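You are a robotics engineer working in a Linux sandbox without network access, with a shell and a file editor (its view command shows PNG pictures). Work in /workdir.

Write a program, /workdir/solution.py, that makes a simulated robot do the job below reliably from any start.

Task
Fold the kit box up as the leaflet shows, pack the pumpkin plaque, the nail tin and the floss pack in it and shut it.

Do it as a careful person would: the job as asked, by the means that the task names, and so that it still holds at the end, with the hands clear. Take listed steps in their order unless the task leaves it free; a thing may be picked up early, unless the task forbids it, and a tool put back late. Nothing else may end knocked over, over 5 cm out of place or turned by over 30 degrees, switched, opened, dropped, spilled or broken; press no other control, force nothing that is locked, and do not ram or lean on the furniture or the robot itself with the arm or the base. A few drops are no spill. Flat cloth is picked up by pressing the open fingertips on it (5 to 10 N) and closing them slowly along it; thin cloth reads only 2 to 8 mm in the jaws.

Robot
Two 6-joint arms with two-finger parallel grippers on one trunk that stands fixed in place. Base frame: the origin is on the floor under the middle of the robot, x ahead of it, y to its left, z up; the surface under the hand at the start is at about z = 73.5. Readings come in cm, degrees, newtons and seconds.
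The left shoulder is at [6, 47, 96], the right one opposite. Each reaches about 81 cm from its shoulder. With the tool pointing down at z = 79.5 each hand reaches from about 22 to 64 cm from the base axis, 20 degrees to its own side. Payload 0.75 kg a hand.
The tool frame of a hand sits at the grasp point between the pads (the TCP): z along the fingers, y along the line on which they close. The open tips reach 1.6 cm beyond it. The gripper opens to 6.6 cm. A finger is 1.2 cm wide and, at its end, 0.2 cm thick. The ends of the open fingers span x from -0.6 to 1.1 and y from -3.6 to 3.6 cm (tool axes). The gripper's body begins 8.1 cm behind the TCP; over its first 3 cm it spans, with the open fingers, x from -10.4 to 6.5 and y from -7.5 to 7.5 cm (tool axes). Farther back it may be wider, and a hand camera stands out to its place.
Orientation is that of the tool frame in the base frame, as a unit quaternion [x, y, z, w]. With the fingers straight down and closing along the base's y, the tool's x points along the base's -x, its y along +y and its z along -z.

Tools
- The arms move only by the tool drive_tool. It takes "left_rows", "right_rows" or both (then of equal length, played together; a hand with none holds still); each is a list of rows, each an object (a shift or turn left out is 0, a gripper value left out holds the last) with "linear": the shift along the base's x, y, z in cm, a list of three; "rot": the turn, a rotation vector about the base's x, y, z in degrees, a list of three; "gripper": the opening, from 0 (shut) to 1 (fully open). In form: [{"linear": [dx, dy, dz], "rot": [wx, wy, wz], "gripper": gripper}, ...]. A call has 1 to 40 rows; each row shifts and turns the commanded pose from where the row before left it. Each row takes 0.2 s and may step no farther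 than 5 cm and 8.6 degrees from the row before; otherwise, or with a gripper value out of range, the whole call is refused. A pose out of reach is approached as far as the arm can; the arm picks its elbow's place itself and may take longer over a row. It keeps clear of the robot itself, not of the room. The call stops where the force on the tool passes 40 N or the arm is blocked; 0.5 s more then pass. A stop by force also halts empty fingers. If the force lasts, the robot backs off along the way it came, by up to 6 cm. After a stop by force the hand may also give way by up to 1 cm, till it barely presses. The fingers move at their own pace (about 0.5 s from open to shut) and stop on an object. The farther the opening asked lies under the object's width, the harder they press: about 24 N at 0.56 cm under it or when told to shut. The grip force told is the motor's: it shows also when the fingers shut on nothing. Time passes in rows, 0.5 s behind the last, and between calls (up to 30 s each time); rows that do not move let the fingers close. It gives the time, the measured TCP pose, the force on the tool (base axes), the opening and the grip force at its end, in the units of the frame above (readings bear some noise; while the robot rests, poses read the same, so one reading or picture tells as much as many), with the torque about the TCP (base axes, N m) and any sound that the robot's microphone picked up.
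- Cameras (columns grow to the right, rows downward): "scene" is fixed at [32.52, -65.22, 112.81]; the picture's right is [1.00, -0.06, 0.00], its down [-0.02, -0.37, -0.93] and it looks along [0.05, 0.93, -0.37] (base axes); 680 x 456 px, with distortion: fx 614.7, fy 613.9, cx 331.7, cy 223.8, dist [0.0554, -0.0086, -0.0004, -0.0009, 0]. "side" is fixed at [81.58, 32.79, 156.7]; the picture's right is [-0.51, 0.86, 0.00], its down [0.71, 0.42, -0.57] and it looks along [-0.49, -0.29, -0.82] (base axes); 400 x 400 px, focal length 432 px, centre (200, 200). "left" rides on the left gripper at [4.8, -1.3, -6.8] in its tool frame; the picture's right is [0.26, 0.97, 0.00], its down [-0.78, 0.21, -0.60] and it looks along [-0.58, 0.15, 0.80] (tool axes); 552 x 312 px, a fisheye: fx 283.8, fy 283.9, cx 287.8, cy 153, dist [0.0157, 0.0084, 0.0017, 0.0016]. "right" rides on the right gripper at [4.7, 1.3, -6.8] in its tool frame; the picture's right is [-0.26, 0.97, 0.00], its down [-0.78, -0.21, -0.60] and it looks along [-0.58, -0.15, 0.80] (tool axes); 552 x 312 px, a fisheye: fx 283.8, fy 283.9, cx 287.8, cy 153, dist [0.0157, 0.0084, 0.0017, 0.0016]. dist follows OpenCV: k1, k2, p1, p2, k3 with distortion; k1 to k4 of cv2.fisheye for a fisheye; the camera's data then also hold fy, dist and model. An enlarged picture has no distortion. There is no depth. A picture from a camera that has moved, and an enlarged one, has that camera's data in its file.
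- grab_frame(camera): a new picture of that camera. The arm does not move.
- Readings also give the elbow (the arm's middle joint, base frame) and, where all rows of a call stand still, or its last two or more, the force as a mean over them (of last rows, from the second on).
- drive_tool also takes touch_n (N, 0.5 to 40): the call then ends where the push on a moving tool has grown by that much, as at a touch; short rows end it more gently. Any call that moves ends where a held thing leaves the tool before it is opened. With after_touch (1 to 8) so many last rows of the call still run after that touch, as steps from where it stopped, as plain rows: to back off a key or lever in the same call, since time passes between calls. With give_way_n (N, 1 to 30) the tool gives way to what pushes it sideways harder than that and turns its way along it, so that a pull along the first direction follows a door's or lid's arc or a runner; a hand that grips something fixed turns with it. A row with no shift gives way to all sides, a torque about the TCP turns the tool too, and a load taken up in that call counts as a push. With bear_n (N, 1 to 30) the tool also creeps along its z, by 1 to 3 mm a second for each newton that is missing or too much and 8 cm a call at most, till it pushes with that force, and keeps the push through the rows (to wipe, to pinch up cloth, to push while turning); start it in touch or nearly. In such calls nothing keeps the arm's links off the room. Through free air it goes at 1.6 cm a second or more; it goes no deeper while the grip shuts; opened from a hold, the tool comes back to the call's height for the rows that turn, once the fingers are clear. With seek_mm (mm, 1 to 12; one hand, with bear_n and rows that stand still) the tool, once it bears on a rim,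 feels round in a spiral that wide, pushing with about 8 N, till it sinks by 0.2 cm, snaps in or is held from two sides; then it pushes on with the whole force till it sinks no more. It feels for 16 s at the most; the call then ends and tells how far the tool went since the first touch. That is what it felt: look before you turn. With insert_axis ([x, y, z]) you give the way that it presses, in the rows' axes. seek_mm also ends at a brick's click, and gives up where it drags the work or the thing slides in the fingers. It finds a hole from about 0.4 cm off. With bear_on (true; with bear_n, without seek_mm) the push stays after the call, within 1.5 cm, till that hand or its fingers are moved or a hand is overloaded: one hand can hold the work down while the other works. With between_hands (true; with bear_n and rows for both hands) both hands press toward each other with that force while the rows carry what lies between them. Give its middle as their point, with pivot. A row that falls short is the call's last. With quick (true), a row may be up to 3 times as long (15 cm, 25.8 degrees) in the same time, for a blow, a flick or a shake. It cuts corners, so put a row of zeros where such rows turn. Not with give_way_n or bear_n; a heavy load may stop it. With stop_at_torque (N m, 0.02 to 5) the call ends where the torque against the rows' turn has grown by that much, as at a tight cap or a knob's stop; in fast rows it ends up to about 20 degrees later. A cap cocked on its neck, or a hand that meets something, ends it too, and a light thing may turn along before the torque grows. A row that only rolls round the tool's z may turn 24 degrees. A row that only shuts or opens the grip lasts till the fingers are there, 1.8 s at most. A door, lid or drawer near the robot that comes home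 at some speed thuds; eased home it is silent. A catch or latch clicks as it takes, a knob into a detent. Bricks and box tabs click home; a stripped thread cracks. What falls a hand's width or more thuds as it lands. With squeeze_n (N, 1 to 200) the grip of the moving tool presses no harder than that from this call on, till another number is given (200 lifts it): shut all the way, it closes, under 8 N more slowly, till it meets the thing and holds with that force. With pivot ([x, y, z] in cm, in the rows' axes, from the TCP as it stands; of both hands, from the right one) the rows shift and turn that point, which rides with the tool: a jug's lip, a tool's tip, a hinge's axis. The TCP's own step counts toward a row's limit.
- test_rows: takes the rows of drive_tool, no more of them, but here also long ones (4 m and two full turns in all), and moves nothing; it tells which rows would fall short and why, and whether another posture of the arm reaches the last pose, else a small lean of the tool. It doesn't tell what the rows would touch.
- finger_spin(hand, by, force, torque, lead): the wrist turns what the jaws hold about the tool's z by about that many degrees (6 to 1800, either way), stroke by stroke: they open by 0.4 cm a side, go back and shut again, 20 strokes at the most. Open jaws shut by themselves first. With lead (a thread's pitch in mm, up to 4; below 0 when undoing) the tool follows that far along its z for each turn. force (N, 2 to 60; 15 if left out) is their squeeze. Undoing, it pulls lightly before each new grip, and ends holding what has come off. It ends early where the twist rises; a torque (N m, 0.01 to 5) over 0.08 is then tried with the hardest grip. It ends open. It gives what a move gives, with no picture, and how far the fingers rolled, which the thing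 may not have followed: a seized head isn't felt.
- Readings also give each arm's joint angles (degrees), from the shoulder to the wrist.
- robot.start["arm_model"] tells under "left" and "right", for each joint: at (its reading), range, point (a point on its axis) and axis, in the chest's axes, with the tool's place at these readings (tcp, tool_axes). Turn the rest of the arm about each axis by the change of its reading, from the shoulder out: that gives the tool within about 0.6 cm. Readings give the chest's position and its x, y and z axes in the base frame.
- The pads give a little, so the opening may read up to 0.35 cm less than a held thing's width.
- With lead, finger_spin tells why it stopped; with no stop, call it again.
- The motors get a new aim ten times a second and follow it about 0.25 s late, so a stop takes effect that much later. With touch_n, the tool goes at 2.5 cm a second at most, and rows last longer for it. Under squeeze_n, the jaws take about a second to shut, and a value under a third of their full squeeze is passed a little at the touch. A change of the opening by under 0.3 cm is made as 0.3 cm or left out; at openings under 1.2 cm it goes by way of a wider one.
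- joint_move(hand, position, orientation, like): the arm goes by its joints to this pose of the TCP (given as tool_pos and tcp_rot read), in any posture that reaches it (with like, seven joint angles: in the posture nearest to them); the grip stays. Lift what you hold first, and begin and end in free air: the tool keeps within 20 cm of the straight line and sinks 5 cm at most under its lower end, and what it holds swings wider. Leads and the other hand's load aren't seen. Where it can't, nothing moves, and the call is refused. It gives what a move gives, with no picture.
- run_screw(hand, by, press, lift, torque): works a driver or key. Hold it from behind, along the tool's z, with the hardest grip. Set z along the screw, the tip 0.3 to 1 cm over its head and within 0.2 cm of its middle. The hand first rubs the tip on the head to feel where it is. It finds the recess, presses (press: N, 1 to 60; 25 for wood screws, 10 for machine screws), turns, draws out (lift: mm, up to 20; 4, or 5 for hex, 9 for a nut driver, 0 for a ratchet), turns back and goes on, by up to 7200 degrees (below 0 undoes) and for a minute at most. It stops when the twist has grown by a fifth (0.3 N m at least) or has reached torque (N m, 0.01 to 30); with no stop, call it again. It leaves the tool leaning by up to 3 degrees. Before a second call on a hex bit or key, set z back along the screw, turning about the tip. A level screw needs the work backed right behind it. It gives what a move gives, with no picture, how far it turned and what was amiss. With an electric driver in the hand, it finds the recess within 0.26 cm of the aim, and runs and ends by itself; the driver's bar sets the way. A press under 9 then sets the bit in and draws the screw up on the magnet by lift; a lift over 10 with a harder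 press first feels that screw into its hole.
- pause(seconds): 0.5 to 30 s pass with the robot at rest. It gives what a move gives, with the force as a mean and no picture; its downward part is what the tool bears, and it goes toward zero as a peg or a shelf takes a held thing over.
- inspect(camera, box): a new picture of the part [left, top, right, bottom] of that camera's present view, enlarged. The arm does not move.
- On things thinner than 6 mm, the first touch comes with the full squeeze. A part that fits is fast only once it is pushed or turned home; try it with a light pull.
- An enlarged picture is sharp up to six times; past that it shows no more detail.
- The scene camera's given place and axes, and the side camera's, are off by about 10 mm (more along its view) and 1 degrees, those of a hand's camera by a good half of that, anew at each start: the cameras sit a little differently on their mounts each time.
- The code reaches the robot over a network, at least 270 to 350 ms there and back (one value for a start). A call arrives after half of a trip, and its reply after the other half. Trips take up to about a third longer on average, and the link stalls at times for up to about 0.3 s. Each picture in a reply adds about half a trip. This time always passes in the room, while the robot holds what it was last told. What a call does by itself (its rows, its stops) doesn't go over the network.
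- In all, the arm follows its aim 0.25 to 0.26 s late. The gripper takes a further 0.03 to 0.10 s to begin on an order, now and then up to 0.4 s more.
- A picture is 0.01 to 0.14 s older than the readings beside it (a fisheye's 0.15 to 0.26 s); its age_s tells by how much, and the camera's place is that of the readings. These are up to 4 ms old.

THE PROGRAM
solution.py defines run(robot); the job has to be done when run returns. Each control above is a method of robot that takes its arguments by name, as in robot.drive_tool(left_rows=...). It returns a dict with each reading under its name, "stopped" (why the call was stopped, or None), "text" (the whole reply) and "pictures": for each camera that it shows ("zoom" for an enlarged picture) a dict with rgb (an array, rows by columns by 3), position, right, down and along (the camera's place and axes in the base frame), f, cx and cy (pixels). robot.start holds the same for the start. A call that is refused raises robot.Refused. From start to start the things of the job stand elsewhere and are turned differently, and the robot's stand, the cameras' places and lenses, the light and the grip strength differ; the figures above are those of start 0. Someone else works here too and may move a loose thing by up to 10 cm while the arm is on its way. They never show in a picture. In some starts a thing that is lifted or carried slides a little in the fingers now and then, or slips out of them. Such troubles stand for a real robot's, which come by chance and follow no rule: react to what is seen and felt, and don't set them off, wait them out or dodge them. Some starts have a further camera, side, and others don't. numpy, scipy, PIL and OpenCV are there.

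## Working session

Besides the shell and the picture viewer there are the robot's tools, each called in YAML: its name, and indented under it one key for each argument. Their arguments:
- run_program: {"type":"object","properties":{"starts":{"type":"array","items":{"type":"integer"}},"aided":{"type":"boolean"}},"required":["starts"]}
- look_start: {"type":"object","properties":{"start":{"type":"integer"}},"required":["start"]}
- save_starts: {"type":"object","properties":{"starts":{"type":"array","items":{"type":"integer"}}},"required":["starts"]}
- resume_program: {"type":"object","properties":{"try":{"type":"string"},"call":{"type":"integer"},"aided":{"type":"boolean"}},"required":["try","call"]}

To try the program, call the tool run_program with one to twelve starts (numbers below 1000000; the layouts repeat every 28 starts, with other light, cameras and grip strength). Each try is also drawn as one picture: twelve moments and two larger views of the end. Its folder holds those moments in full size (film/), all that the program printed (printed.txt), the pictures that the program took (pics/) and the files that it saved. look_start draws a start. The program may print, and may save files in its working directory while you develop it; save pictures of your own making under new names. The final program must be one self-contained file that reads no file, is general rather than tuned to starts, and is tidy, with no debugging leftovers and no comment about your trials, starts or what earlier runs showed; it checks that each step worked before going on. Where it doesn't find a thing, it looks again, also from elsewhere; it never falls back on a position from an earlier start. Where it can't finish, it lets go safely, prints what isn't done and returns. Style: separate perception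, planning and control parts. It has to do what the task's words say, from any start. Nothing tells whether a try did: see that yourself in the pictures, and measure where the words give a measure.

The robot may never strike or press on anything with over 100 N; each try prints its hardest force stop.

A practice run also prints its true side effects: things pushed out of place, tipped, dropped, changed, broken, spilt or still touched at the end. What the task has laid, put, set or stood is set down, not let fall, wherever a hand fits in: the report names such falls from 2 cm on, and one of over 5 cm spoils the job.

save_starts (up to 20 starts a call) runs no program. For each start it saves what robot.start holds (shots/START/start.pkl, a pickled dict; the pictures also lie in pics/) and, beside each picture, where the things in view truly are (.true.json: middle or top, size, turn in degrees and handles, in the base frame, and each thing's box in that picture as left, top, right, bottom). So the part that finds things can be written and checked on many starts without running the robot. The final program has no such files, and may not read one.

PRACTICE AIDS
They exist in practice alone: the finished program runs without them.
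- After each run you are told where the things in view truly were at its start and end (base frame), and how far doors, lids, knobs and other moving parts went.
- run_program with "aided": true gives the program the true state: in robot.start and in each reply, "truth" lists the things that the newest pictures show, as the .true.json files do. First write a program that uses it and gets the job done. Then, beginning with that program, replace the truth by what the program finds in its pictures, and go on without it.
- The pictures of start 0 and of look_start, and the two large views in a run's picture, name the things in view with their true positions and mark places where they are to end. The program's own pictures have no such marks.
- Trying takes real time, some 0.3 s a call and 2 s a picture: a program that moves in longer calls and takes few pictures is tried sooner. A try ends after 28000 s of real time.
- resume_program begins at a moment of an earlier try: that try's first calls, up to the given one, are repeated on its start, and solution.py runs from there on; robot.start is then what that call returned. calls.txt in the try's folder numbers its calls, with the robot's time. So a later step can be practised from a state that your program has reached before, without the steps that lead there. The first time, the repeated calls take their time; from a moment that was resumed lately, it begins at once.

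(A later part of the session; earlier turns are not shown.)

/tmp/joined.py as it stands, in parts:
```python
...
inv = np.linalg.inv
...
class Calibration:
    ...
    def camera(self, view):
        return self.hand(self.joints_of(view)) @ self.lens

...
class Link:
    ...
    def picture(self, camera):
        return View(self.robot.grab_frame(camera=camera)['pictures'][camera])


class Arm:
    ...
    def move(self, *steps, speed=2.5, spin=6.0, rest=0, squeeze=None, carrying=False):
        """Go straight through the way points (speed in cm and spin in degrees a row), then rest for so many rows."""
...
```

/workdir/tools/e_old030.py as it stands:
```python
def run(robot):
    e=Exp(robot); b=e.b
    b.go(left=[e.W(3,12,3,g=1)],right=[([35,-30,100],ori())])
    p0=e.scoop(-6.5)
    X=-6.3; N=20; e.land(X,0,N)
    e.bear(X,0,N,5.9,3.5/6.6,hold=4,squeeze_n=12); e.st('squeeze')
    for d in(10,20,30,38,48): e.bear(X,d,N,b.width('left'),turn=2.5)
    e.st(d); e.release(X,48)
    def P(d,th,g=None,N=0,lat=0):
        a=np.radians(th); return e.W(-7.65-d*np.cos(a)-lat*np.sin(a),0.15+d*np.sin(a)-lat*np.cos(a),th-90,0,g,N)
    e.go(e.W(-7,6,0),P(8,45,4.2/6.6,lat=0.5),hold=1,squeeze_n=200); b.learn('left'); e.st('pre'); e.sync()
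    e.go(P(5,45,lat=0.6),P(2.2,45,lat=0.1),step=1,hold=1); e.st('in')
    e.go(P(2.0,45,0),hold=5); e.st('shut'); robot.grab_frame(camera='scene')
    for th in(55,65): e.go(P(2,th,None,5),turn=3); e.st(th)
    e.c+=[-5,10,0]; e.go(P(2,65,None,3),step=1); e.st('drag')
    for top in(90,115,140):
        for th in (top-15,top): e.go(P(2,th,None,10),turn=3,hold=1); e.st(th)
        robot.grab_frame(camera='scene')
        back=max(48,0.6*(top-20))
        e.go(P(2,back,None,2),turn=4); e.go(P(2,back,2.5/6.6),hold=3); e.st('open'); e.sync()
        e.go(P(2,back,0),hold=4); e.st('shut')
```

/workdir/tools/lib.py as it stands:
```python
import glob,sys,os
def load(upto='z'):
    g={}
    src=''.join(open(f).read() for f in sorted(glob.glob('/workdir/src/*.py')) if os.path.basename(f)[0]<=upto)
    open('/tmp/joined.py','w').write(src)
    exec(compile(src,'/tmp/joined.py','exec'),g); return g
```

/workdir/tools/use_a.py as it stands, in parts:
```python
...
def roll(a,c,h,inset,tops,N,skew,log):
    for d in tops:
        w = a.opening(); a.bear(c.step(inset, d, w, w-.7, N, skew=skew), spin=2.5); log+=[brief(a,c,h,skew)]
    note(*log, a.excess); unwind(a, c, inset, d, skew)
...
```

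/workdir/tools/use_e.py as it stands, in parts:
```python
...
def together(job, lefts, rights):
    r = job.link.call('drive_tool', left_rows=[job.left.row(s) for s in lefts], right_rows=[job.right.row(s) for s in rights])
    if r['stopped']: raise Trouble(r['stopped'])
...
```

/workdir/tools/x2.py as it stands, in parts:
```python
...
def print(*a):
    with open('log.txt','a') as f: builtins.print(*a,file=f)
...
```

```bash
cd /workdir && mkdir -p old && cp -r src old/src && mv tools/use_*.py tools/x?.py tools/f?.py tools/an?.py tools/e0.py tools/e_old030.py old/ && cp tools/dev.py tools/mk.py old/ && python3 -c "
import scipy,numpy,cv2,sys;print(scipy.__version__,numpy.__version__,cv2.__version__,sys.version)"
cat > src/a_geom.py <<'E'
"""Fold the kit box up, pack the pumpkin plaque, the nail tin and the floss pack in it, and shut it.

Lengths are in cm, angles in degrees, forces in N. The parts, in order: geometry, perception, planning,
control, and the job that ties them together.
"""
import itertools
import re
from collections import namedtuple

import cv2
import numpy as np
from numpy.linalg import inv, norm
from scipy import ndimage
from scipy.spatial.transform import Rotation

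# ================================================================ geometry
X, Y, Z = np.eye(3)
TABLE = 73.5


def cos(degrees):
    return np.cos(np.radians(degrees))


def sin(degrees):
    return np.sin(np.radians(degrees))


def heading(y, x):
    return np.degrees(np.arctan2(y, x))


def unit(vectors):
    return vectors / (norm(vectors, axis=-1, keepdims=True) + 1e-12)


def turn(axis, degrees):
    vectors = np.asarray(axis, float) * np.radians(degrees)[..., None]
    return Rotation.from_rotvec(vectors.reshape(-1, 3)).as_matrix().reshape(vectors.shape + (3,))


def rotvec(matrix):
    return Rotation.from_matrix(matrix).as_rotvec(degrees=True)


def frame(rotation=np.eye(3), origin=(0, 0, 0)):
    pose = np.zeros(np.broadcast_shapes(rotation.shape[:-2], np.shape(origin)[:-1]) + (4, 4))
    pose[..., :3, :3], pose[..., :3, 3], pose[..., 3, 3] = rotation, origin, 1
    return pose


def apply(pose, points):
    return np.einsum('...ij,...j->...i', pose[..., :3, :3], np.asarray(points, float)) + pose[..., :3, 3]


def twist(six):
    """The frame given by a shift and a rotation vector."""
    return frame(turn(six[3:], 1.0), six[:3])


def untwist(pose):
    return np.r_[pose[:3, 3], rotvec(pose[:3, :3])]


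def about(point, axis, degrees):
    rotation = turn(axis, degrees)
    return frame(rotation, point - rotation @ point)


def shifted(pose, shift):
    return frame(origin=shift) @ pose


def lying(place, height=TABLE):
    """The level frame at a place (x, y, yaw)."""
    x, y, yaw = np.moveaxis(np.asarray(place, float), -1, 0)
    return frame(turn(Z, yaw), np.stack([x, y, 0 * x + height], -1))


def place_of(pose):
    return np.array([pose[0, 3], pose[1, 3], heading(pose[1, 0], pose[0, 0])])


def grid(*ranges):
    return np.stack(np.meshgrid(*ranges, indexing='ij'), -1).astype(float)
E
cat > src/b_model.py <<'E'


# ---------------------------------------------------------------- the kit box
# Box frame: origin in the middle of the base, at half the card's thickness; y points to the lid.
HALF_CARD = 0.15
BOX_LEVEL = TABLE + HALF_CARD


class Panel:
    """A stiff piece of the blank; hinge, outward direction and outline are given for the flat blank."""

    def __init__(self, parent, hinge, outward, outline):
        self.parent = parent
        self.hinge, self.outward = np.r_[hinge, 0.0], np.r_[outward, 0.0]
        self.axis = np.cross(self.outward, Z)
        corners = np.array(outline, float)
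        self.corners = corners if cv2.contourArea(corners.astype(np.float32), True) > 0 else corners[::-1]
        self.outline = np.c_[self.corners, np.zeros(len(corners))]
        self.depth = np.max((corners - hinge) @ outward)
        self.frame = frame(np.column_stack([-self.outward, np.cross(Z, -self.outward), Z]), self.hinge)

    def holds(self, xy):
        a, b = self.corners, np.roll(self.corners, -1, 0)
        x, y = xy[:, :1], xy[:, 1:2]
        crossing = a[:, 0] + (y - a[:, 1]) * (b[:, 0] - a[:, 0]) / (b[:, 1] - a[:, 1] + 1e-12)
        return (((a[:, 1] > y) != (b[:, 1] > y)) & (x < crossing)).sum(1) % 2 == 1


def mirrored(half):
    return half + [(-x, y) for x, y in half[::-1]]


def make_panels():
    panels = {
        'base': Panel(None, (0, 0), (1, 0), mirrored([(7.65, -7.65), (7.65, 7.65)])),
        'front': Panel('base', (0, -7.65), (0, -1), mirrored([(7.8, -7.65), (7.8, -12.96)])),
        'top': Panel('front', (0, -12.96), (0, -1), mirrored([(7.35, -12.96), (7.33, -13.64)])),
        'inner': Panel('top', (0, -13.64), (0, -1), mirrored(
            [(7.33, -13.64), (7.08, -18.62), (5.99, -18.62), (5.7, -18.9), (2.7, -18.9), (2.4, -18.62)])),
        'back': Panel('base', (0, 7.65), (0, 1), mirrored([(7.67, 7.65), (7.67, 12.95)])),
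        'lid': Panel('back', (0, 12.95), (0, 1), mirrored([(7.28, 12.95), (7.28, 27.2)])),
        'flap': Panel('lid', (0, 27.2), (0, 1), mirrored([(6.72, 27.2), (5.6, 31.62)])),
    }
    panels['inner'].depth = 4.98
    side = [(7.65, -7.35), (12.97, -7.35), (12.97, 7.35), (7.65, 7.35)]
    ear = [(8.0, 7.35), (12.78, 7.35), (12.78, 11.2), (11.8, 13.21), (8.0, 13.21)]
    wing = [(7.28, 13.44), (8.12, 13.62), (8.96, 14.15), (9.93, 15.18), (10.88, 16.62), (11.73, 18.32),
            (11.73, 24.75), (7.28, 26.48)]
    for name, s in (('left', -1), ('right', 1)):
        panels[name + ' side'] = Panel('base', (7.65 * s, 0), (s, 0), np.multiply(side, (s, 1)))
        panels[name + ' wing'] = Panel('lid', (7.14 * s, 21.5), (s, 0), np.multiply(wing, (s, 1)))
        for end, t in (('front', -1), ('back', 1)):
            panels[f'{name} {end} ear'] = Panel(
                name + ' side', (12.8 * s, 7.35 * t), (0, t), np.multiply(ear, (s, t)))
    return panels


PANELS = make_panels()
HINGES = list(PANELS)[1:]
SIDES, EARS, WINGS = ([name for name in PANELS if name.endswith(kind)] for kind in ('side', 'ear', 'wing'))
SLOTS = [Panel('base', (0, 0), (1, 0), np.multiply([(2.36, -7.23), (6.04, -7.23), (6.04, -6.77), (2.36, -6.77)], (s, 1)))
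         for s in (-1, 1)]
FLAT = dict.fromkeys(HINGES, 0.0)


def panel_frames(angles):
    """For each panel, the frame that takes its flat coordinates to the box frame."""
    frames = {'base': np.eye(4)}
    rotations = turn([PANELS[name].axis for name in HINGES], np.array([angles[name] for name in HINGES]))
    for name, rotation in zip(HINGES, rotations):
        panel = PANELS[name]
        frames[name] = frames[panel.parent] @ frame(rotation, panel.hinge - rotation @ panel.hinge)
    return frames


def panel_outlines(angles):
    return [apply(pose, PANELS[name].outline) for name, pose in panel_frames(angles).items()]


def moved_by(*hinges):
    """Numbers of the panels that turn with these hinges."""
    names = list(hinges)
    for name, panel in PANELS.items():
        if panel.parent in names:
            names.append(name)
    return [list(PANELS).index(name) for name in names]


def make_borders(spacing=0.4):
    """Points along the panels' borders: panel number, flat position, outward normal, and whether it is a cut."""
    parts = []
    for owner, corners in list(enumerate(p.corners for p in PANELS.values())) + [(0, s.corners[::-1]) for s in SLOTS]:
        for a, b in zip(corners, np.roll(corners, -1, 0)):
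            count = int(norm(b - a) / spacing)
            xy = a + np.outer((np.arange(count) + 0.5) / max(count, 1), b - a)
            normal = unit(np.array([b[1] - a[1], a[0] - b[0], 0]))
            beyond = xy + 0.12 * normal[:2]
            cut = ~np.any([p.holds(beyond) for p in PANELS.values()], 0) | np.any([s.holds(beyond) for s in SLOTS], 0)
            parts.append((np.full(count, owner), np.c_[xy, np.zeros(count)], np.tile(normal, (count, 1)), cut))
    return [np.concatenate(column) for column in zip(*parts)]


BORDER_OWNER, BORDER_POINT, BORDER_NORMAL, BORDER_CUT = make_borders()


def border_frames(frames):
    return np.array(list(frames.values()))[BORDER_OWNER]
E
cat > src/c_view.py <<'E'


# ================================================================ perception
class View:
    """A picture with its lens model. told is the camera's pose as the robot tells it, camera the best guess of it."""

    def __init__(self, picture):
        self.rgb = np.asarray(picture['rgb'], np.float32)
        self.told = frame(np.column_stack([picture[k] for k in ('right', 'down', 'along')]), picture['position'])
        self.camera = self.told
        self.focal = np.array([picture['f'], picture.get('fy', picture['f'])])
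        self.centre = np.array([picture['cx'], picture['cy']])
        self.terms = np.r_[np.array(picture['dist'], float)[3::-1], 1]
        self.size = np.array(self.rgb.shape[1::-1])
        self.hidden = np.zeros(self.rgb.shape[:2], np.uint8)

    def pixels(self, points):
        """Where the fisheye shows these points (camera coordinates)."""
        x, y, z = np.moveaxis(points, -1, 0)
        r = np.hypot(x, y) + 1e-9
        t = np.minimum(np.arctan2(r, z), 1.5)
        return points[..., :2] * (t * np.polyval(self.terms, t * t) / r)[..., None] * self.focal + self.centre

    def sees(self, pixels, margin=3):
        inside = np.all((pixels >= margin) & (pixels <= self.size - 1 - margin), -1)
        u, v = np.moveaxis(np.clip(pixels, 0, self.size - 1).round().astype(int), -1, 0)
        return inside & (self.hidden[v, u] == 0)

    def sample(self, pixels):
        if pixels.size == 0:
            return np.zeros(pixels.shape[:-1] + (3,), np.float32)
        return cv2.remap(self.rgb, pixels.astype(np.float32), None, cv2.INTER_LINEAR, borderMode=cv2.BORDER_REPLICATE)

    def hide(self, points, margin):
        """Leave out the part of the picture that this polygon (camera coordinates) covers."""
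        polygon = self.pixels(points).round().astype(np.int32)
        cv2.fillPoly(self.hidden, [polygon], 1)
        cv2.polylines(self.hidden, [polygon], True, 1, 2 * margin)

    def hide_hull(self, points, margin):
        self.hide(points[cv2.convexHull(self.pixels(points).astype(np.float32), returnPoints=False)[:, 0]], margin)


class Chart:
    """A square grid on a level plane, round the origin of a frame. A picture shows on it as if all lay flat."""

    def __init__(self, pose, half, cell):
        self.pose, self.half, self.cell = pose, half, cell
        self.ticks = np.arange(-half, half + cell / 2, cell)

    def colours(self, view):
        points = grid(self.ticks, self.ticks, [0])[:, :, 0]
        pixels = view.pixels(apply(inv(view.camera) @ self.pose, points))
        return view.sample(pixels), view.sees(pixels)

    def cells(self, view, points):
        """The grid coordinates at which the view shows these points (in the chart's frame)."""
        eye = apply(inv(self.pose), view.camera[:3, 3])
        scale = eye[2] / np.maximum(eye[2] - points[..., 2:], 0.1 * eye[2])
        return (eye[:2] + (points[..., :2] - eye[:2]) * scale + self.half) / self.cell

    def shadow(self, view, polygons):
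        """The cells in which the view shows these polygons."""
        mask = np.zeros((len(self.ticks),) * 2, np.uint8)
        for polygon in polygons:
            cv2.fillPoly(mask, [(16 * self.cells(view, polygon)[:, ::-1]).round().astype(np.int32)], 1, shift=4)
        return mask.astype(np.float32)


def best_match(views, pose, polygons, votes_for, half, cell, reach, yaws, pull=0.0):
    """The pose near the given one at which the polygons cover most votes in the views; also those votes, in cm^2."""
    wide, narrow = Chart(pose, half + reach, cell), Chart(pose, half, cell)
    votes = [np.float32(seen * votes_for(rgb)) for rgb, seen in map(wide.colours, views)]
    shifts = grid(*[np.arange(-reach, reach + cell / 2, cell)] * 2, [0])[:, :, 0]
    best = (-np.inf, pose)
    for yaw in yaws:
        turned = [polygon @ turn(Z, yaw).T for polygon in polygons]
        score = sum(cv2.matchTemplate(vote, narrow.shadow(view, turned), cv2.TM_CCORR) for view, vote in zip(views, votes))
        score = score * cell ** 2 - pull * (norm(shifts, axis=-1) + abs(yaw) / 5)
        at = np.unravel_index(score.argmax(), score.shape)
        best = max(best, (score[at], pose @ frame(turn(Z, yaw), shifts[at])), key=lambda match: match[0])
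    return best[1], best[0]


def warmth(rgb):
    """About 0 for grey, white and green, 0.1 to 0.25 for the card, more for orange."""
    return (rgb[..., 0] - rgb[..., 2]) / (rgb.sum(-1) + 40)


def is_card(rgb):
    return (warmth(rgb) > 0.06) & (rgb[..., 0] > 1.02 * rgb[..., 1]) & (rgb[..., 0] < 1.7 * rgb[..., 1])


def card_votes(rgb):
    return 2.0 * is_card(rgb) - 1
E
cat > src/d_fit.py <<'E'


# ---------------------------------------------------------------- the box in pictures
def first_hits(eye, points, frames):
    """For each panel, where the ray from the eye through each point meets it (1 at the point)."""
    hits = np.full((len(PANELS), len(points)), np.inf)
    for row, (name, panel) in zip(hits, PANELS.items()):
        axes, origin = frames[name][:3, :3], frames[name][:3, 3]
        start, way = (eye - origin) @ axes, (points - eye) @ axes
        t = (np.sign(start[2]) * HALF_CARD - start[2]) / (way[:, 2] + 1e-9)
        xy = start[:2] + t[:, None] * way[:, :2]
        near = np.flatnonzero((t > 0) & np.all((xy > panel.corners.min(0)) & (xy < panel.corners.max(0)), 1))
        met = near[panel.holds(xy[near])] if len(near) else near
        row[met] = t[met]
    return hits


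class Rims:
    """The card's edges that a view should show (of the panels numbered in only), as points in its picture."""

    def __init__(self, view, box, angles, only=range(len(PANELS))):
        self.view, self.frames, self.to_camera = view, panel_frames(angles), inv(view.camera) @ box
        eye = inv(self.to_camera)[:3, 3]
        index = np.flatnonzero(np.isin(BORDER_OWNER, only))
        poses, cut = border_frames(self.frames)[index], BORDER_CUT[index]
        middle, face = apply(poses, BORDER_POINT[index]), poses[:, :3, 2]
        normal = apply(poses, BORDER_NORMAL[index]) - poses[:, :3, 3]
        facing, onto = (np.sum(direction * unit(eye - middle), 1) for direction in (face, normal))
        face = face * np.sign(facing)[:, None]
        points = middle + HALF_CARD * face
        outward = np.where((onto > 0.5)[:, None], -face, normal)
        pixels, along, out = (view.pixels(apply(self.to_camera, points + 0.02 * direction))
                              for direction in (0, np.cross(face, normal), outward))
        across = unit((along - pixels) @ [[0, 1], [-1, 0]])
        across *= np.sign(np.sum((out - pixels) * across, 1))[:, None]
        grazing = np.abs(facing) < 0.12
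        shown = np.flatnonzero(view.sees(pixels) & (~grazing | cut & (onto > 0.5)))
        hits, beside = np.split(first_hits(eye, np.vstack([points[shown], (points + 0.2 * outward)[shown]]), self.frames), 2, 1)
        hits[BORDER_OWNER[index[shown]], np.arange(len(shown))] = np.inf
        backed = beside.min(0, initial=np.inf) < np.inf
        keep = (hits.min(0, initial=np.inf) > 0.99) & (cut[shown] | ~backed)
        shown, backed = shown[keep], backed[keep]
        self.owner, self.points = BORDER_OWNER[index[shown]], points[shown]
        self.pixels, self.across = pixels[shown], across[shown]
        self.either_way = grazing[shown] | backed & (onto[shown] < 0.2)

    def measure(self, reach):
        """How far (pixels) from each point the picture has a fitting edge, and its contrast."""
        blur, steps = max(0.8, reach / 12), np.arange(-reach - 4, reach + 4.1, 0.5)
        pixels = self.pixels[:, None] + self.across[:, None] * steps[:, None]
        rgb = ndimage.gaussian_filter1d(self.view.sample(pixels), 2 * blur, axis=1)
        slope, inner, outer = -np.gradient(rgb, axis=1)[:, 8:-8] * 5 * blur, rgb[:, 4:-12], rgb[:, 12:-4]
        inward = np.maximum(slope[..., 0], slope[..., 0] - slope[..., 2]) / (inner[..., 0] + 30) * (warmth(inner) > 0.035)
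        outward = -slope[..., 0] / (outer[..., 0] + 30) * (warmth(outer) > 0.035) * self.either_way[:, None]
        contrast = np.maximum(inward, outward) * self.view.sees(pixels[:, 8:-8])
        steps, rows = steps[8:-8], np.arange(len(pixels))
        peak = (contrast >= np.roll(contrast, 1, 1)) & (contrast >= np.roll(contrast, -1, 1))
        merit = peak * np.sqrt(np.maximum(contrast, 0)) * (1 - 0.6 * (steps / (reach + 1)) ** 2)
        best = merit[:, 1:-1].argmax(1) + 1
        a, b, c = (contrast[rows, best + i] for i in (-1, 0, 1))
        return steps[best] + 0.5 * np.clip(0.5 * (a - c) / (a - 2 * b + c - 1e-9), -1, 1), b * peak[rows, best]

    def support(self):
        offset, contrast = self.measure(3)
        return np.sum(np.minimum(contrast / 0.15, 1) * np.exp(-(offset / 2.5) ** 2) - 0.35)

    def jacobian(self, hinges):
        """How far each point moves across its edge with the box's twist and with the hinges' angles."""
        local = apply(self.to_camera, self.points)
        pull = np.stack([np.sum((self.view.pixels(local + 1e-3 * way) - self.pixels) * self.across, 1) * 1e3
                         for way in self.to_camera[:3, :3].T], 1)
        columns = [pull, np.radians(np.cross(self.points, pull))]
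        for name in hinges:
            axis, point = self.frames[name][:3, :3] @ PANELS[name].axis, apply(self.frames[name], PANELS[name].hinge)
            columns.append(np.radians(np.cross(self.points - point, pull) @ axis) * np.isin(self.owner, moved_by(name)))
        return np.column_stack(columns)


Fit = namedtuple('Fit', 'box angles covariance share count')


def fit_rims(views, box, angles, box_slack, slack, reach, only=range(len(PANELS))):
    """Move the box and its hinges till the rims lie on the pictures' edges.

    box_slack and slack are the standard deviations of the box's twist and of the hinges that may move.
    """
    prior = 1 / np.r_[box_slack, list(slack.values())] ** 2
    x = np.zeros(len(prior))

    def state():
        return box @ twist(x[:6]), {**angles, **{name: angles[name] + d for name, d in zip(slack, x[6:])}}

    for reach in [r for r in (40, 30, 20, 14, 9, 6, 4, 3, 2.5) if r <= reach]:
        rims = [Rims(view, *state(), only) for view in views]
        offset, contrast = np.hstack([part.measure(reach) for part in rims])
        jacobian, scale, step = np.vstack([part.jacobian(slack) for part in rims]), max(0.7, reach / 5), 0 * x
        for _ in range(6):
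            miss = offset - jacobian @ step
            weight = np.clip(contrast / 0.15, 0, 1) * (contrast > 0.04) / (1 + (miss / scale) ** 2) / (2 * scale) ** 2
            information = jacobian.T @ (jacobian * weight[:, None]) + np.diag(prior)
            step = np.linalg.solve(information, jacobian.T @ (weight * offset) - prior * x)
        x = x + step
    found = (np.abs(miss) < 1.5) & (contrast > 0.04)
    return Fit(*state(), inv(information), found.sum() / max(len(found), 1), int(found.sum()))


class Likeness:
    """How well the views show the box at a pose, for any angles: by the card's area and by its edges."""

    def __init__(self, views, box):
        self.views, self.box, self.chart = views, box, Chart(box, 40, 0.25)
        self.votes = [seen * card_votes(rgb) for rgb, seen in map(self.chart.colours, views)]

    def __call__(self, angles, only=range(len(PANELS))):
        outlines = panel_outlines(angles)
        return sum(np.sum(votes * self.chart.shadow(view, outlines)) * self.chart.cell ** 2
                   + Rims(view, self.box, angles, only).support() for view, votes in zip(self.views, self.votes))

    def best_angle(self, angles, hinge, low, high):
        """The angle of a hinge that fits best, and by how much it beats the clearly different ones."""
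        trials = np.arange(low, high + 0.1, 2.0)
        merits = np.array([self({**angles, hinge: trial}, moved_by(hinge)) for trial in trials])
        best = merits.argmax()
        return trials[best], merits[best] - merits[np.abs(trials - trials[best]) > 11].max(initial=-np.inf)


def locate_box(views, guess, angles, reach, sweep):
    """The box's pose to half a centimetre or so, within reach and sweep of the guess."""
    outlines = panel_outlines(angles)
    if reach > 4:
        guess, _ = best_match(views, guess, outlines, card_votes, 40, 1.0, reach, np.arange(-sweep, sweep + 1, 3), 0.3)
        reach, sweep = 3, 6
    return best_match(views, guess, outlines, card_votes, 40, 0.5, reach, np.arange(-sweep, sweep + 1, 1.5), 0.5)


def track_box(views, guess, angles, ranges, reach=4, sweep=15):
    """Fit the box to the views; the hinges in ranges may stand anywhere in theirs. Gives the fit and its least lead."""
    box, _ = locate_box(views, guess, angles, reach, sweep)
    known = [n for n in range(len(PANELS)) if n not in moved_by(*ranges)]
    slack = {name: 3 for name in HINGES if angles[name] or angles.get(PANELS[name].parent) and name in EARS}
    box = fit_rims(views, box, angles, [0.7, 0.7, 0.01, 0.01, 0.01, 2], slack, 9, known).box
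    angles, leads = dict(angles), {}
    for _ in range(1 + (len(ranges) > 1)):
        likeness = Likeness(views, box)
        for hinge, (low, high) in ranges.items():
            angles[hinge], leads[hinge] = likeness.best_angle(angles, hinge, low, high)
        fit = fit_rims(views, box, angles, [0.4, 0.4, 0.05, 0.1, 0.1, 1.5], {**slack, **dict.fromkeys(ranges, 4)}, 6)
        box, angles = lying(place_of(fit.box), BOX_LEVEL), fit.angles
    return fit._replace(box=box), min(leads.values(), default=np.inf)
E
cat > tools/t_old.py <<'E'
import sys,glob,pickle,time; sys.path.insert(0,'/workdir/tools')
from lib import load
globals().update(load('d')); np.set_printoptions(precision=2,suppress=True,linewidth=200)
NAMES={'front wall': 'front', 'wall top': 'top', 'inner wall': 'inner', 'back wall': 'back', 'lid flap': 'flap', 'left lid wing': 'left wing', 'right lid wing': 'right wing'}
def records(pat):
    for f in sorted(glob.glob(f'/workdir/runs/{pat}*/views.pkl')):
        with open(f,'rb') as h:
            while True:
                try: r=pickle.load(h)
                except EOFError: break
                v=View.__new__(View); v.__dict__.update(r['view']); v.rgb=r['rgb'].astype(np.float32); v.hidden=np.unpackbits(r['hidden'])[:v.rgb.shape[0]*v.rgb.shape[1]].reshape(v.rgb.shape[:2])
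                v.terms=np.r_[v.dist[3::-1],1]; v.camera=r['camera']
                r['v']=v; r['run']=f.split('/')[-2]; r['true']={**FLAT,**{NAMES.get(k[8:],k[8:]):(t['now'] if abs(t['now'])>1 else 0) for k,t in r['truth'].items() if 'now' in t}}
                r['fresh']={NAMES.get(k[8:],k[8:]) for k,t in r['truth'].items() if 'now' in t and t['n']>=r['n']}
                yield r
if __name__=='__main__':
  rng=np.random.default_rng(0); out=[]
  for r in [r for r in records('0') if r['run']>'040' and r['camera'][2,3]>94 and 'kit box' in r['truth'] and r['truth']['kit box']['n']>=r['n']][::2]:
    t=r['truth']['kit box']; true=np.r_[t['centre'][:2],t['yaw']]; hs=sorted(h for h in r['fresh'] if r['true'][h]>5 and h not in('top',))
    if not hs: continue
    h=hs[rng.integers(len(hs))]; a={k:x+(x!=0)*rng.normal()*2 for k,x in r['true'].items()}; a[h]+=rng.normal()*15
    t0=time.time(); fit,lead=track_box([r['v']],lying(true+rng.normal(size=3)*(1.2,1.2,4),BOX_LEVEL),a,{h:(-10,110)})
    e=place_of(fit.box)-true; out.append(np.r_[e,fit.angles[h]-r['true'][h]])
    print(r['run'][:3],r['n'],f"z{r['camera'][2,3]-73.5:.0f}",e.round(1),h,round(r['true'][h]),round(out[-1][3]),f"lead {lead:.0f} sh {fit.share:.2f} {fit.count} t{time.time()-t0:.1f}")
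E
python3 tools/t_old.py
```

```text
1.16.1 2.3.5 4.12.0 3.13.15 (main, Aug  5 2026, 12:25:43) [GCC 15.3.0]
040 109 z24 [0.1 0.2 0.2] left side 72 -1 lead 86 sh 0.96 313 t0.4
041 171 z24 [ 0.1  0.3 -0.3] left side 71 -1 lead 29 sh 0.90 236 t0.4
041 195 z25 [1.9 0.4 3.2] left side 72 -20 lead 33 sh 0.42 84 t0.3
041 215 z24 [ 0.1  0.3 -0.2] right side 77 0 lead 1 sh 0.96 86 t0.2
042 181 z23 [0.2 0.2 0.1] left side 67 0 lead 16 sh 0.87 95 t0.2
042 201 z23 [-0.   0.5 -0.3] left side 67 -1 lead 11 sh 0.93 145 t0.2
042 221 z23 [0.  0.4 0.1] right side 70 -1 lead 49 sh 0.93 174 t0.2
042 241 z22 [0.1 0.2 0.7] right side 69 -1 lead 10 sh 0.90 89 t0.2
042 253 z23 [0.1 0.2 0.4] right side 68 1 lead 1 sh 0.94 271 t0.3
043 193 z23 [0.  0.2 0.4] left front ear 69 0 lead 6 sh 0.91 115 t0.2
043 215 z23 [ 0.1  0.5 -0.2] right side 77 -28 lead 1 sh 0.97 138 t0.2
043 237 z23 [-1.2 -0.2  6.9] right side 77 -28 lead 19 sh 0.53 18 t0.3
043 259 z23 [-0.1  0.5 -0.2] right side 77 -4 lead 19 sh 0.86 110 t0.3
043 281 z22 [-0.4  0.2  1.4] right back ear 18 -28 lead 0 sh 1.00 16 t0.2
043 303 z22 [-1.   0.2  3.5] right back ear 18 -28 lead 0 sh 1.00 17 t0.2
044 183 z23 [0.1 0.2 0.2] left side 63 13 lead 1 sh 0.94 134 t0.2
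044 207 z24 [0.  0.4 0.2] right side 68 7 lead 0 sh 0.99 172 t0.2
045 177 z24 [ 0.2  0.3 -0.4] left side 71 -2 lead 21 sh 0.91 234 t0.2
047 187 z22 [-0.1  0.3 -0. ] left side 72 -1 lead 92 sh 0.88 248 t0.3
048 187 z23 [-0.   0.4 -0.3] left back ear 23 1 lead 9 sh 0.94 306 t0.2
048 207 z23 [ 0.1  0.3 -0.2] left back ear 70 5 lead 9 sh 0.90 195 t0.2
048 227 z22 [0.  0.4 0.2] right back ear 38 1 lead 11 sh 0.89 139 t0.2
048 247 z22 [0.1 0.2 0.6] right back ear 73 -83 lead 0 sh 0.90 130 t0.2
048 267 z22 [0.1 0.2 0.3] right back ear 73 29 lead 0 sh 0.95 141 t0.2
048 287 z22 [ 0.1  0.3 -0.2] right back ear 73 2 lead 11 sh 0.96 263 t0.3
048 299 z23 [0.1 0.3 0.5] right back ear 73 22 lead 5 sh 0.88 227 t0.2
050 314 z24 [0.2 0.3 0.5] right back ear 73 1 lead 17 sh 0.91 276 t0.2
052 363 z23 [0.3 0.3 0.5] inner 29 4 lead 7 sh 0.93 255 t0.2
053 177 z24 [ 0.1  0.3 -0.2] right side 76 -1 lead 1 sh 0.89 247 t0.3
053 201 z24 [0.1 0.3 0.2] right side 86 -1 lead 50 sh 0.92 310 t0.3
054 219 z23 [ 0.1  0.3 -0.2] left side 84 -1 lead 50 sh 0.93 308 t0.3
054 239 z23 [0.  0.3 0.3] right side 85 -1 lead 37 sh 0.89 218 t0.2
054 259 z22 [-0.   0.4  0.3] left side 73 0 lead 11 sh 0.90 173 t0.2
054 279 z22 [ 0.   0.2 -0.1] right side 77 0 lead 28 sh 0.97 156 t0.2
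054 299 z22 [0.1 0.2 0.4] right side 77 0 lead 39 sh 0.97 156 t0.3
054 319 z22 [ 0.1  0.3 -0.1] left side 73 -1 lead 18 sh 0.94 250 t0.2
054 331 z23 [ 0.1  0.3 -0.4] left side 71 0 lead 44 sh 0.90 232 t0.3
054 346 z24 [-1.7 -0.  -5.5] right side 75 -37 lead 7 sh 0.36 96 t0.3
055 209 z24 [0.1 0.3 0.4] right side 86 -1 lead 68 sh 0.94 267 t0.3
055 254 z23 [-0.   0.4  0.2] right side 86 -1 lead 52 sh 0.87 309 t0.3
055 274 z23 [ 0.   0.5 -0.3] left back ear 74 -2 lead 3 sh 0.94 136 t0.2
055 294 z22 [1.6 0.1 4.7] right side 86 16 lead 55 sh 0.39 61 t0.3
055 314 z23 [0.  0.2 0.1] inner 31 1 lead 12 sh 0.99 153 t0.2
055 334 z23 [0.  0.2 0.1] right side 77 -1 lead 13 sh 0.99 143 t0.3
055 354 z23 [0.1 0.3 0.6] left front ear 74 5 lead 2 sh 0.91 300 t0.3
055 366 z24 [0.2 0.3 0.5] left back ear 60 2 lead 4 sh 0.90 252 t0.2
055 381 z24 [ 0.1  0.2 -0.2] right front ear 76 23 lead 2 sh 0.87 265 t0.2
055 402 z24 [ 0.1  0.3 -0.2] right back ear 75 1 lead 16 sh 0.88 245 t0.2
056 374 z23 [ 0.1  0.3 -0.1] inner 31 3 lead 9 sh 0.90 278 t0.2
056 398 z24 [0.1 0.3 0. ] right back ear 75 1 lead 14 sh 0.92 305 t0.2
056 413 z24 [ 0.2  0.3 -0.3] left front ear 92 1 lead 8 sh 0.91 280 t0.2
056 434 z24 [ 0.1  0.3 -0.3] right side 87 0 lead 71 sh 0.91 280 t0.3
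056 465 z24 [ 0.2  0.3 -0.2] inner 74 2 lead 4 sh 0.89 241 t0.3
058 469 z26 [0.1 0.5 0.3] left back ear 60 3 lead 11 sh 0.72 208 t0.3
061 444 z24 [0.1 0.3 0.4] left front ear 94 -1 lead 7 sh 0.92 318 t0.2
063 450 z24 [0.1 0.3 0.3] right back ear 75 1 lead 9 sh 0.88 236 t0.2
066 461 z24 [0.1 0.5 0.2] inner 86 0 lead 4 sh 0.88 204 t0.2
068 703 z29 [ 0.1  0.4 -0.2] right wing 66 -1 lead 24 sh 0.80 242 t0.2
069 757 z30 [0.1 0.5 0.1] left back ear 60 51 lead 1 sh 0.87 225 t0.2
070 802 z24 [0.2 0.4 0.2] left wing 81 -29 lead 1 sh 0.91 106 t0.2
071 777 z29 [0.1 0.3 0. ] inner 88 0 lead 3 sh 0.83 283 t0.2
071 826 z24 [ 0.1  0.1 -0.2] right wing 101 -71 lead 11 sh 0.97 58 t0.2
074 703 z29 [ 0.1  0.4 -0.3] left back ear 60 7 lead 4 sh 0.84 247 t0.2
075 703 z29 [-0.1  0.4 -0.6] right wing 66 -1 lead 23 sh 0.78 259 t0.2
077 761 z29 [0.1 0.4 0.2] left side 89 -1 lead 36 sh 0.80 255 t0.2
078 818 z24 [0.2 0.1 0.2] left wing 97 -45 lead 1 sh 0.96 71 t0.2
080 814 z24 [0.1 0.3 0.2] right side 90 -8 lead 0 sh 0.93 87 t0.2
```

```bash
cd /workdir && python3 - <<'E'
import json,glob,cv2,numpy as np
rows={n:[] for n in('pumpkin plaque','nail tin','floss pack')}
for s in range(28):
    for c in ('right','left'):
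        f=glob.glob(f'shots/{s}/pics/*_{c}.true.json')[0]; im=cv2.imread(f.replace('.true.json','.png'))
        for t in json.load(open(f))['things']:
            if t['name'] in rows and len(rows[t['name']])<22:
                k=[k for k in t if 'box' in k][0]; l,u,r,d=t[k]; cx,cy=(l+r)//2,(u+d)//2
                if 40<cx<512 and 40<cy<272: rows[t['name']].append(cv2.putText(cv2.resize(im[int(cy)-38:int(cy)+38,int(cx)-38:int(cx)+38],(140,140),interpolation=cv2.INTER_CUBIC),f'{s}{c[0]} {t["yaw"]:.0f}',(2,12),0,.45,(0,0,255)))
out=[]
for n,r in rows.items():
    r+= [np.zeros((140,140,3),np.uint8)]*(22-len(r)); out+=[np.hstack(r[:11]),np.hstack(r[11:])]
cv2.imwrite('pics/m.png',np.vstack(out))
E
```

```text
Traceback (most recent call last):
  File "<stdin>", line 8, in <module>
IndexError: list index out of range
```

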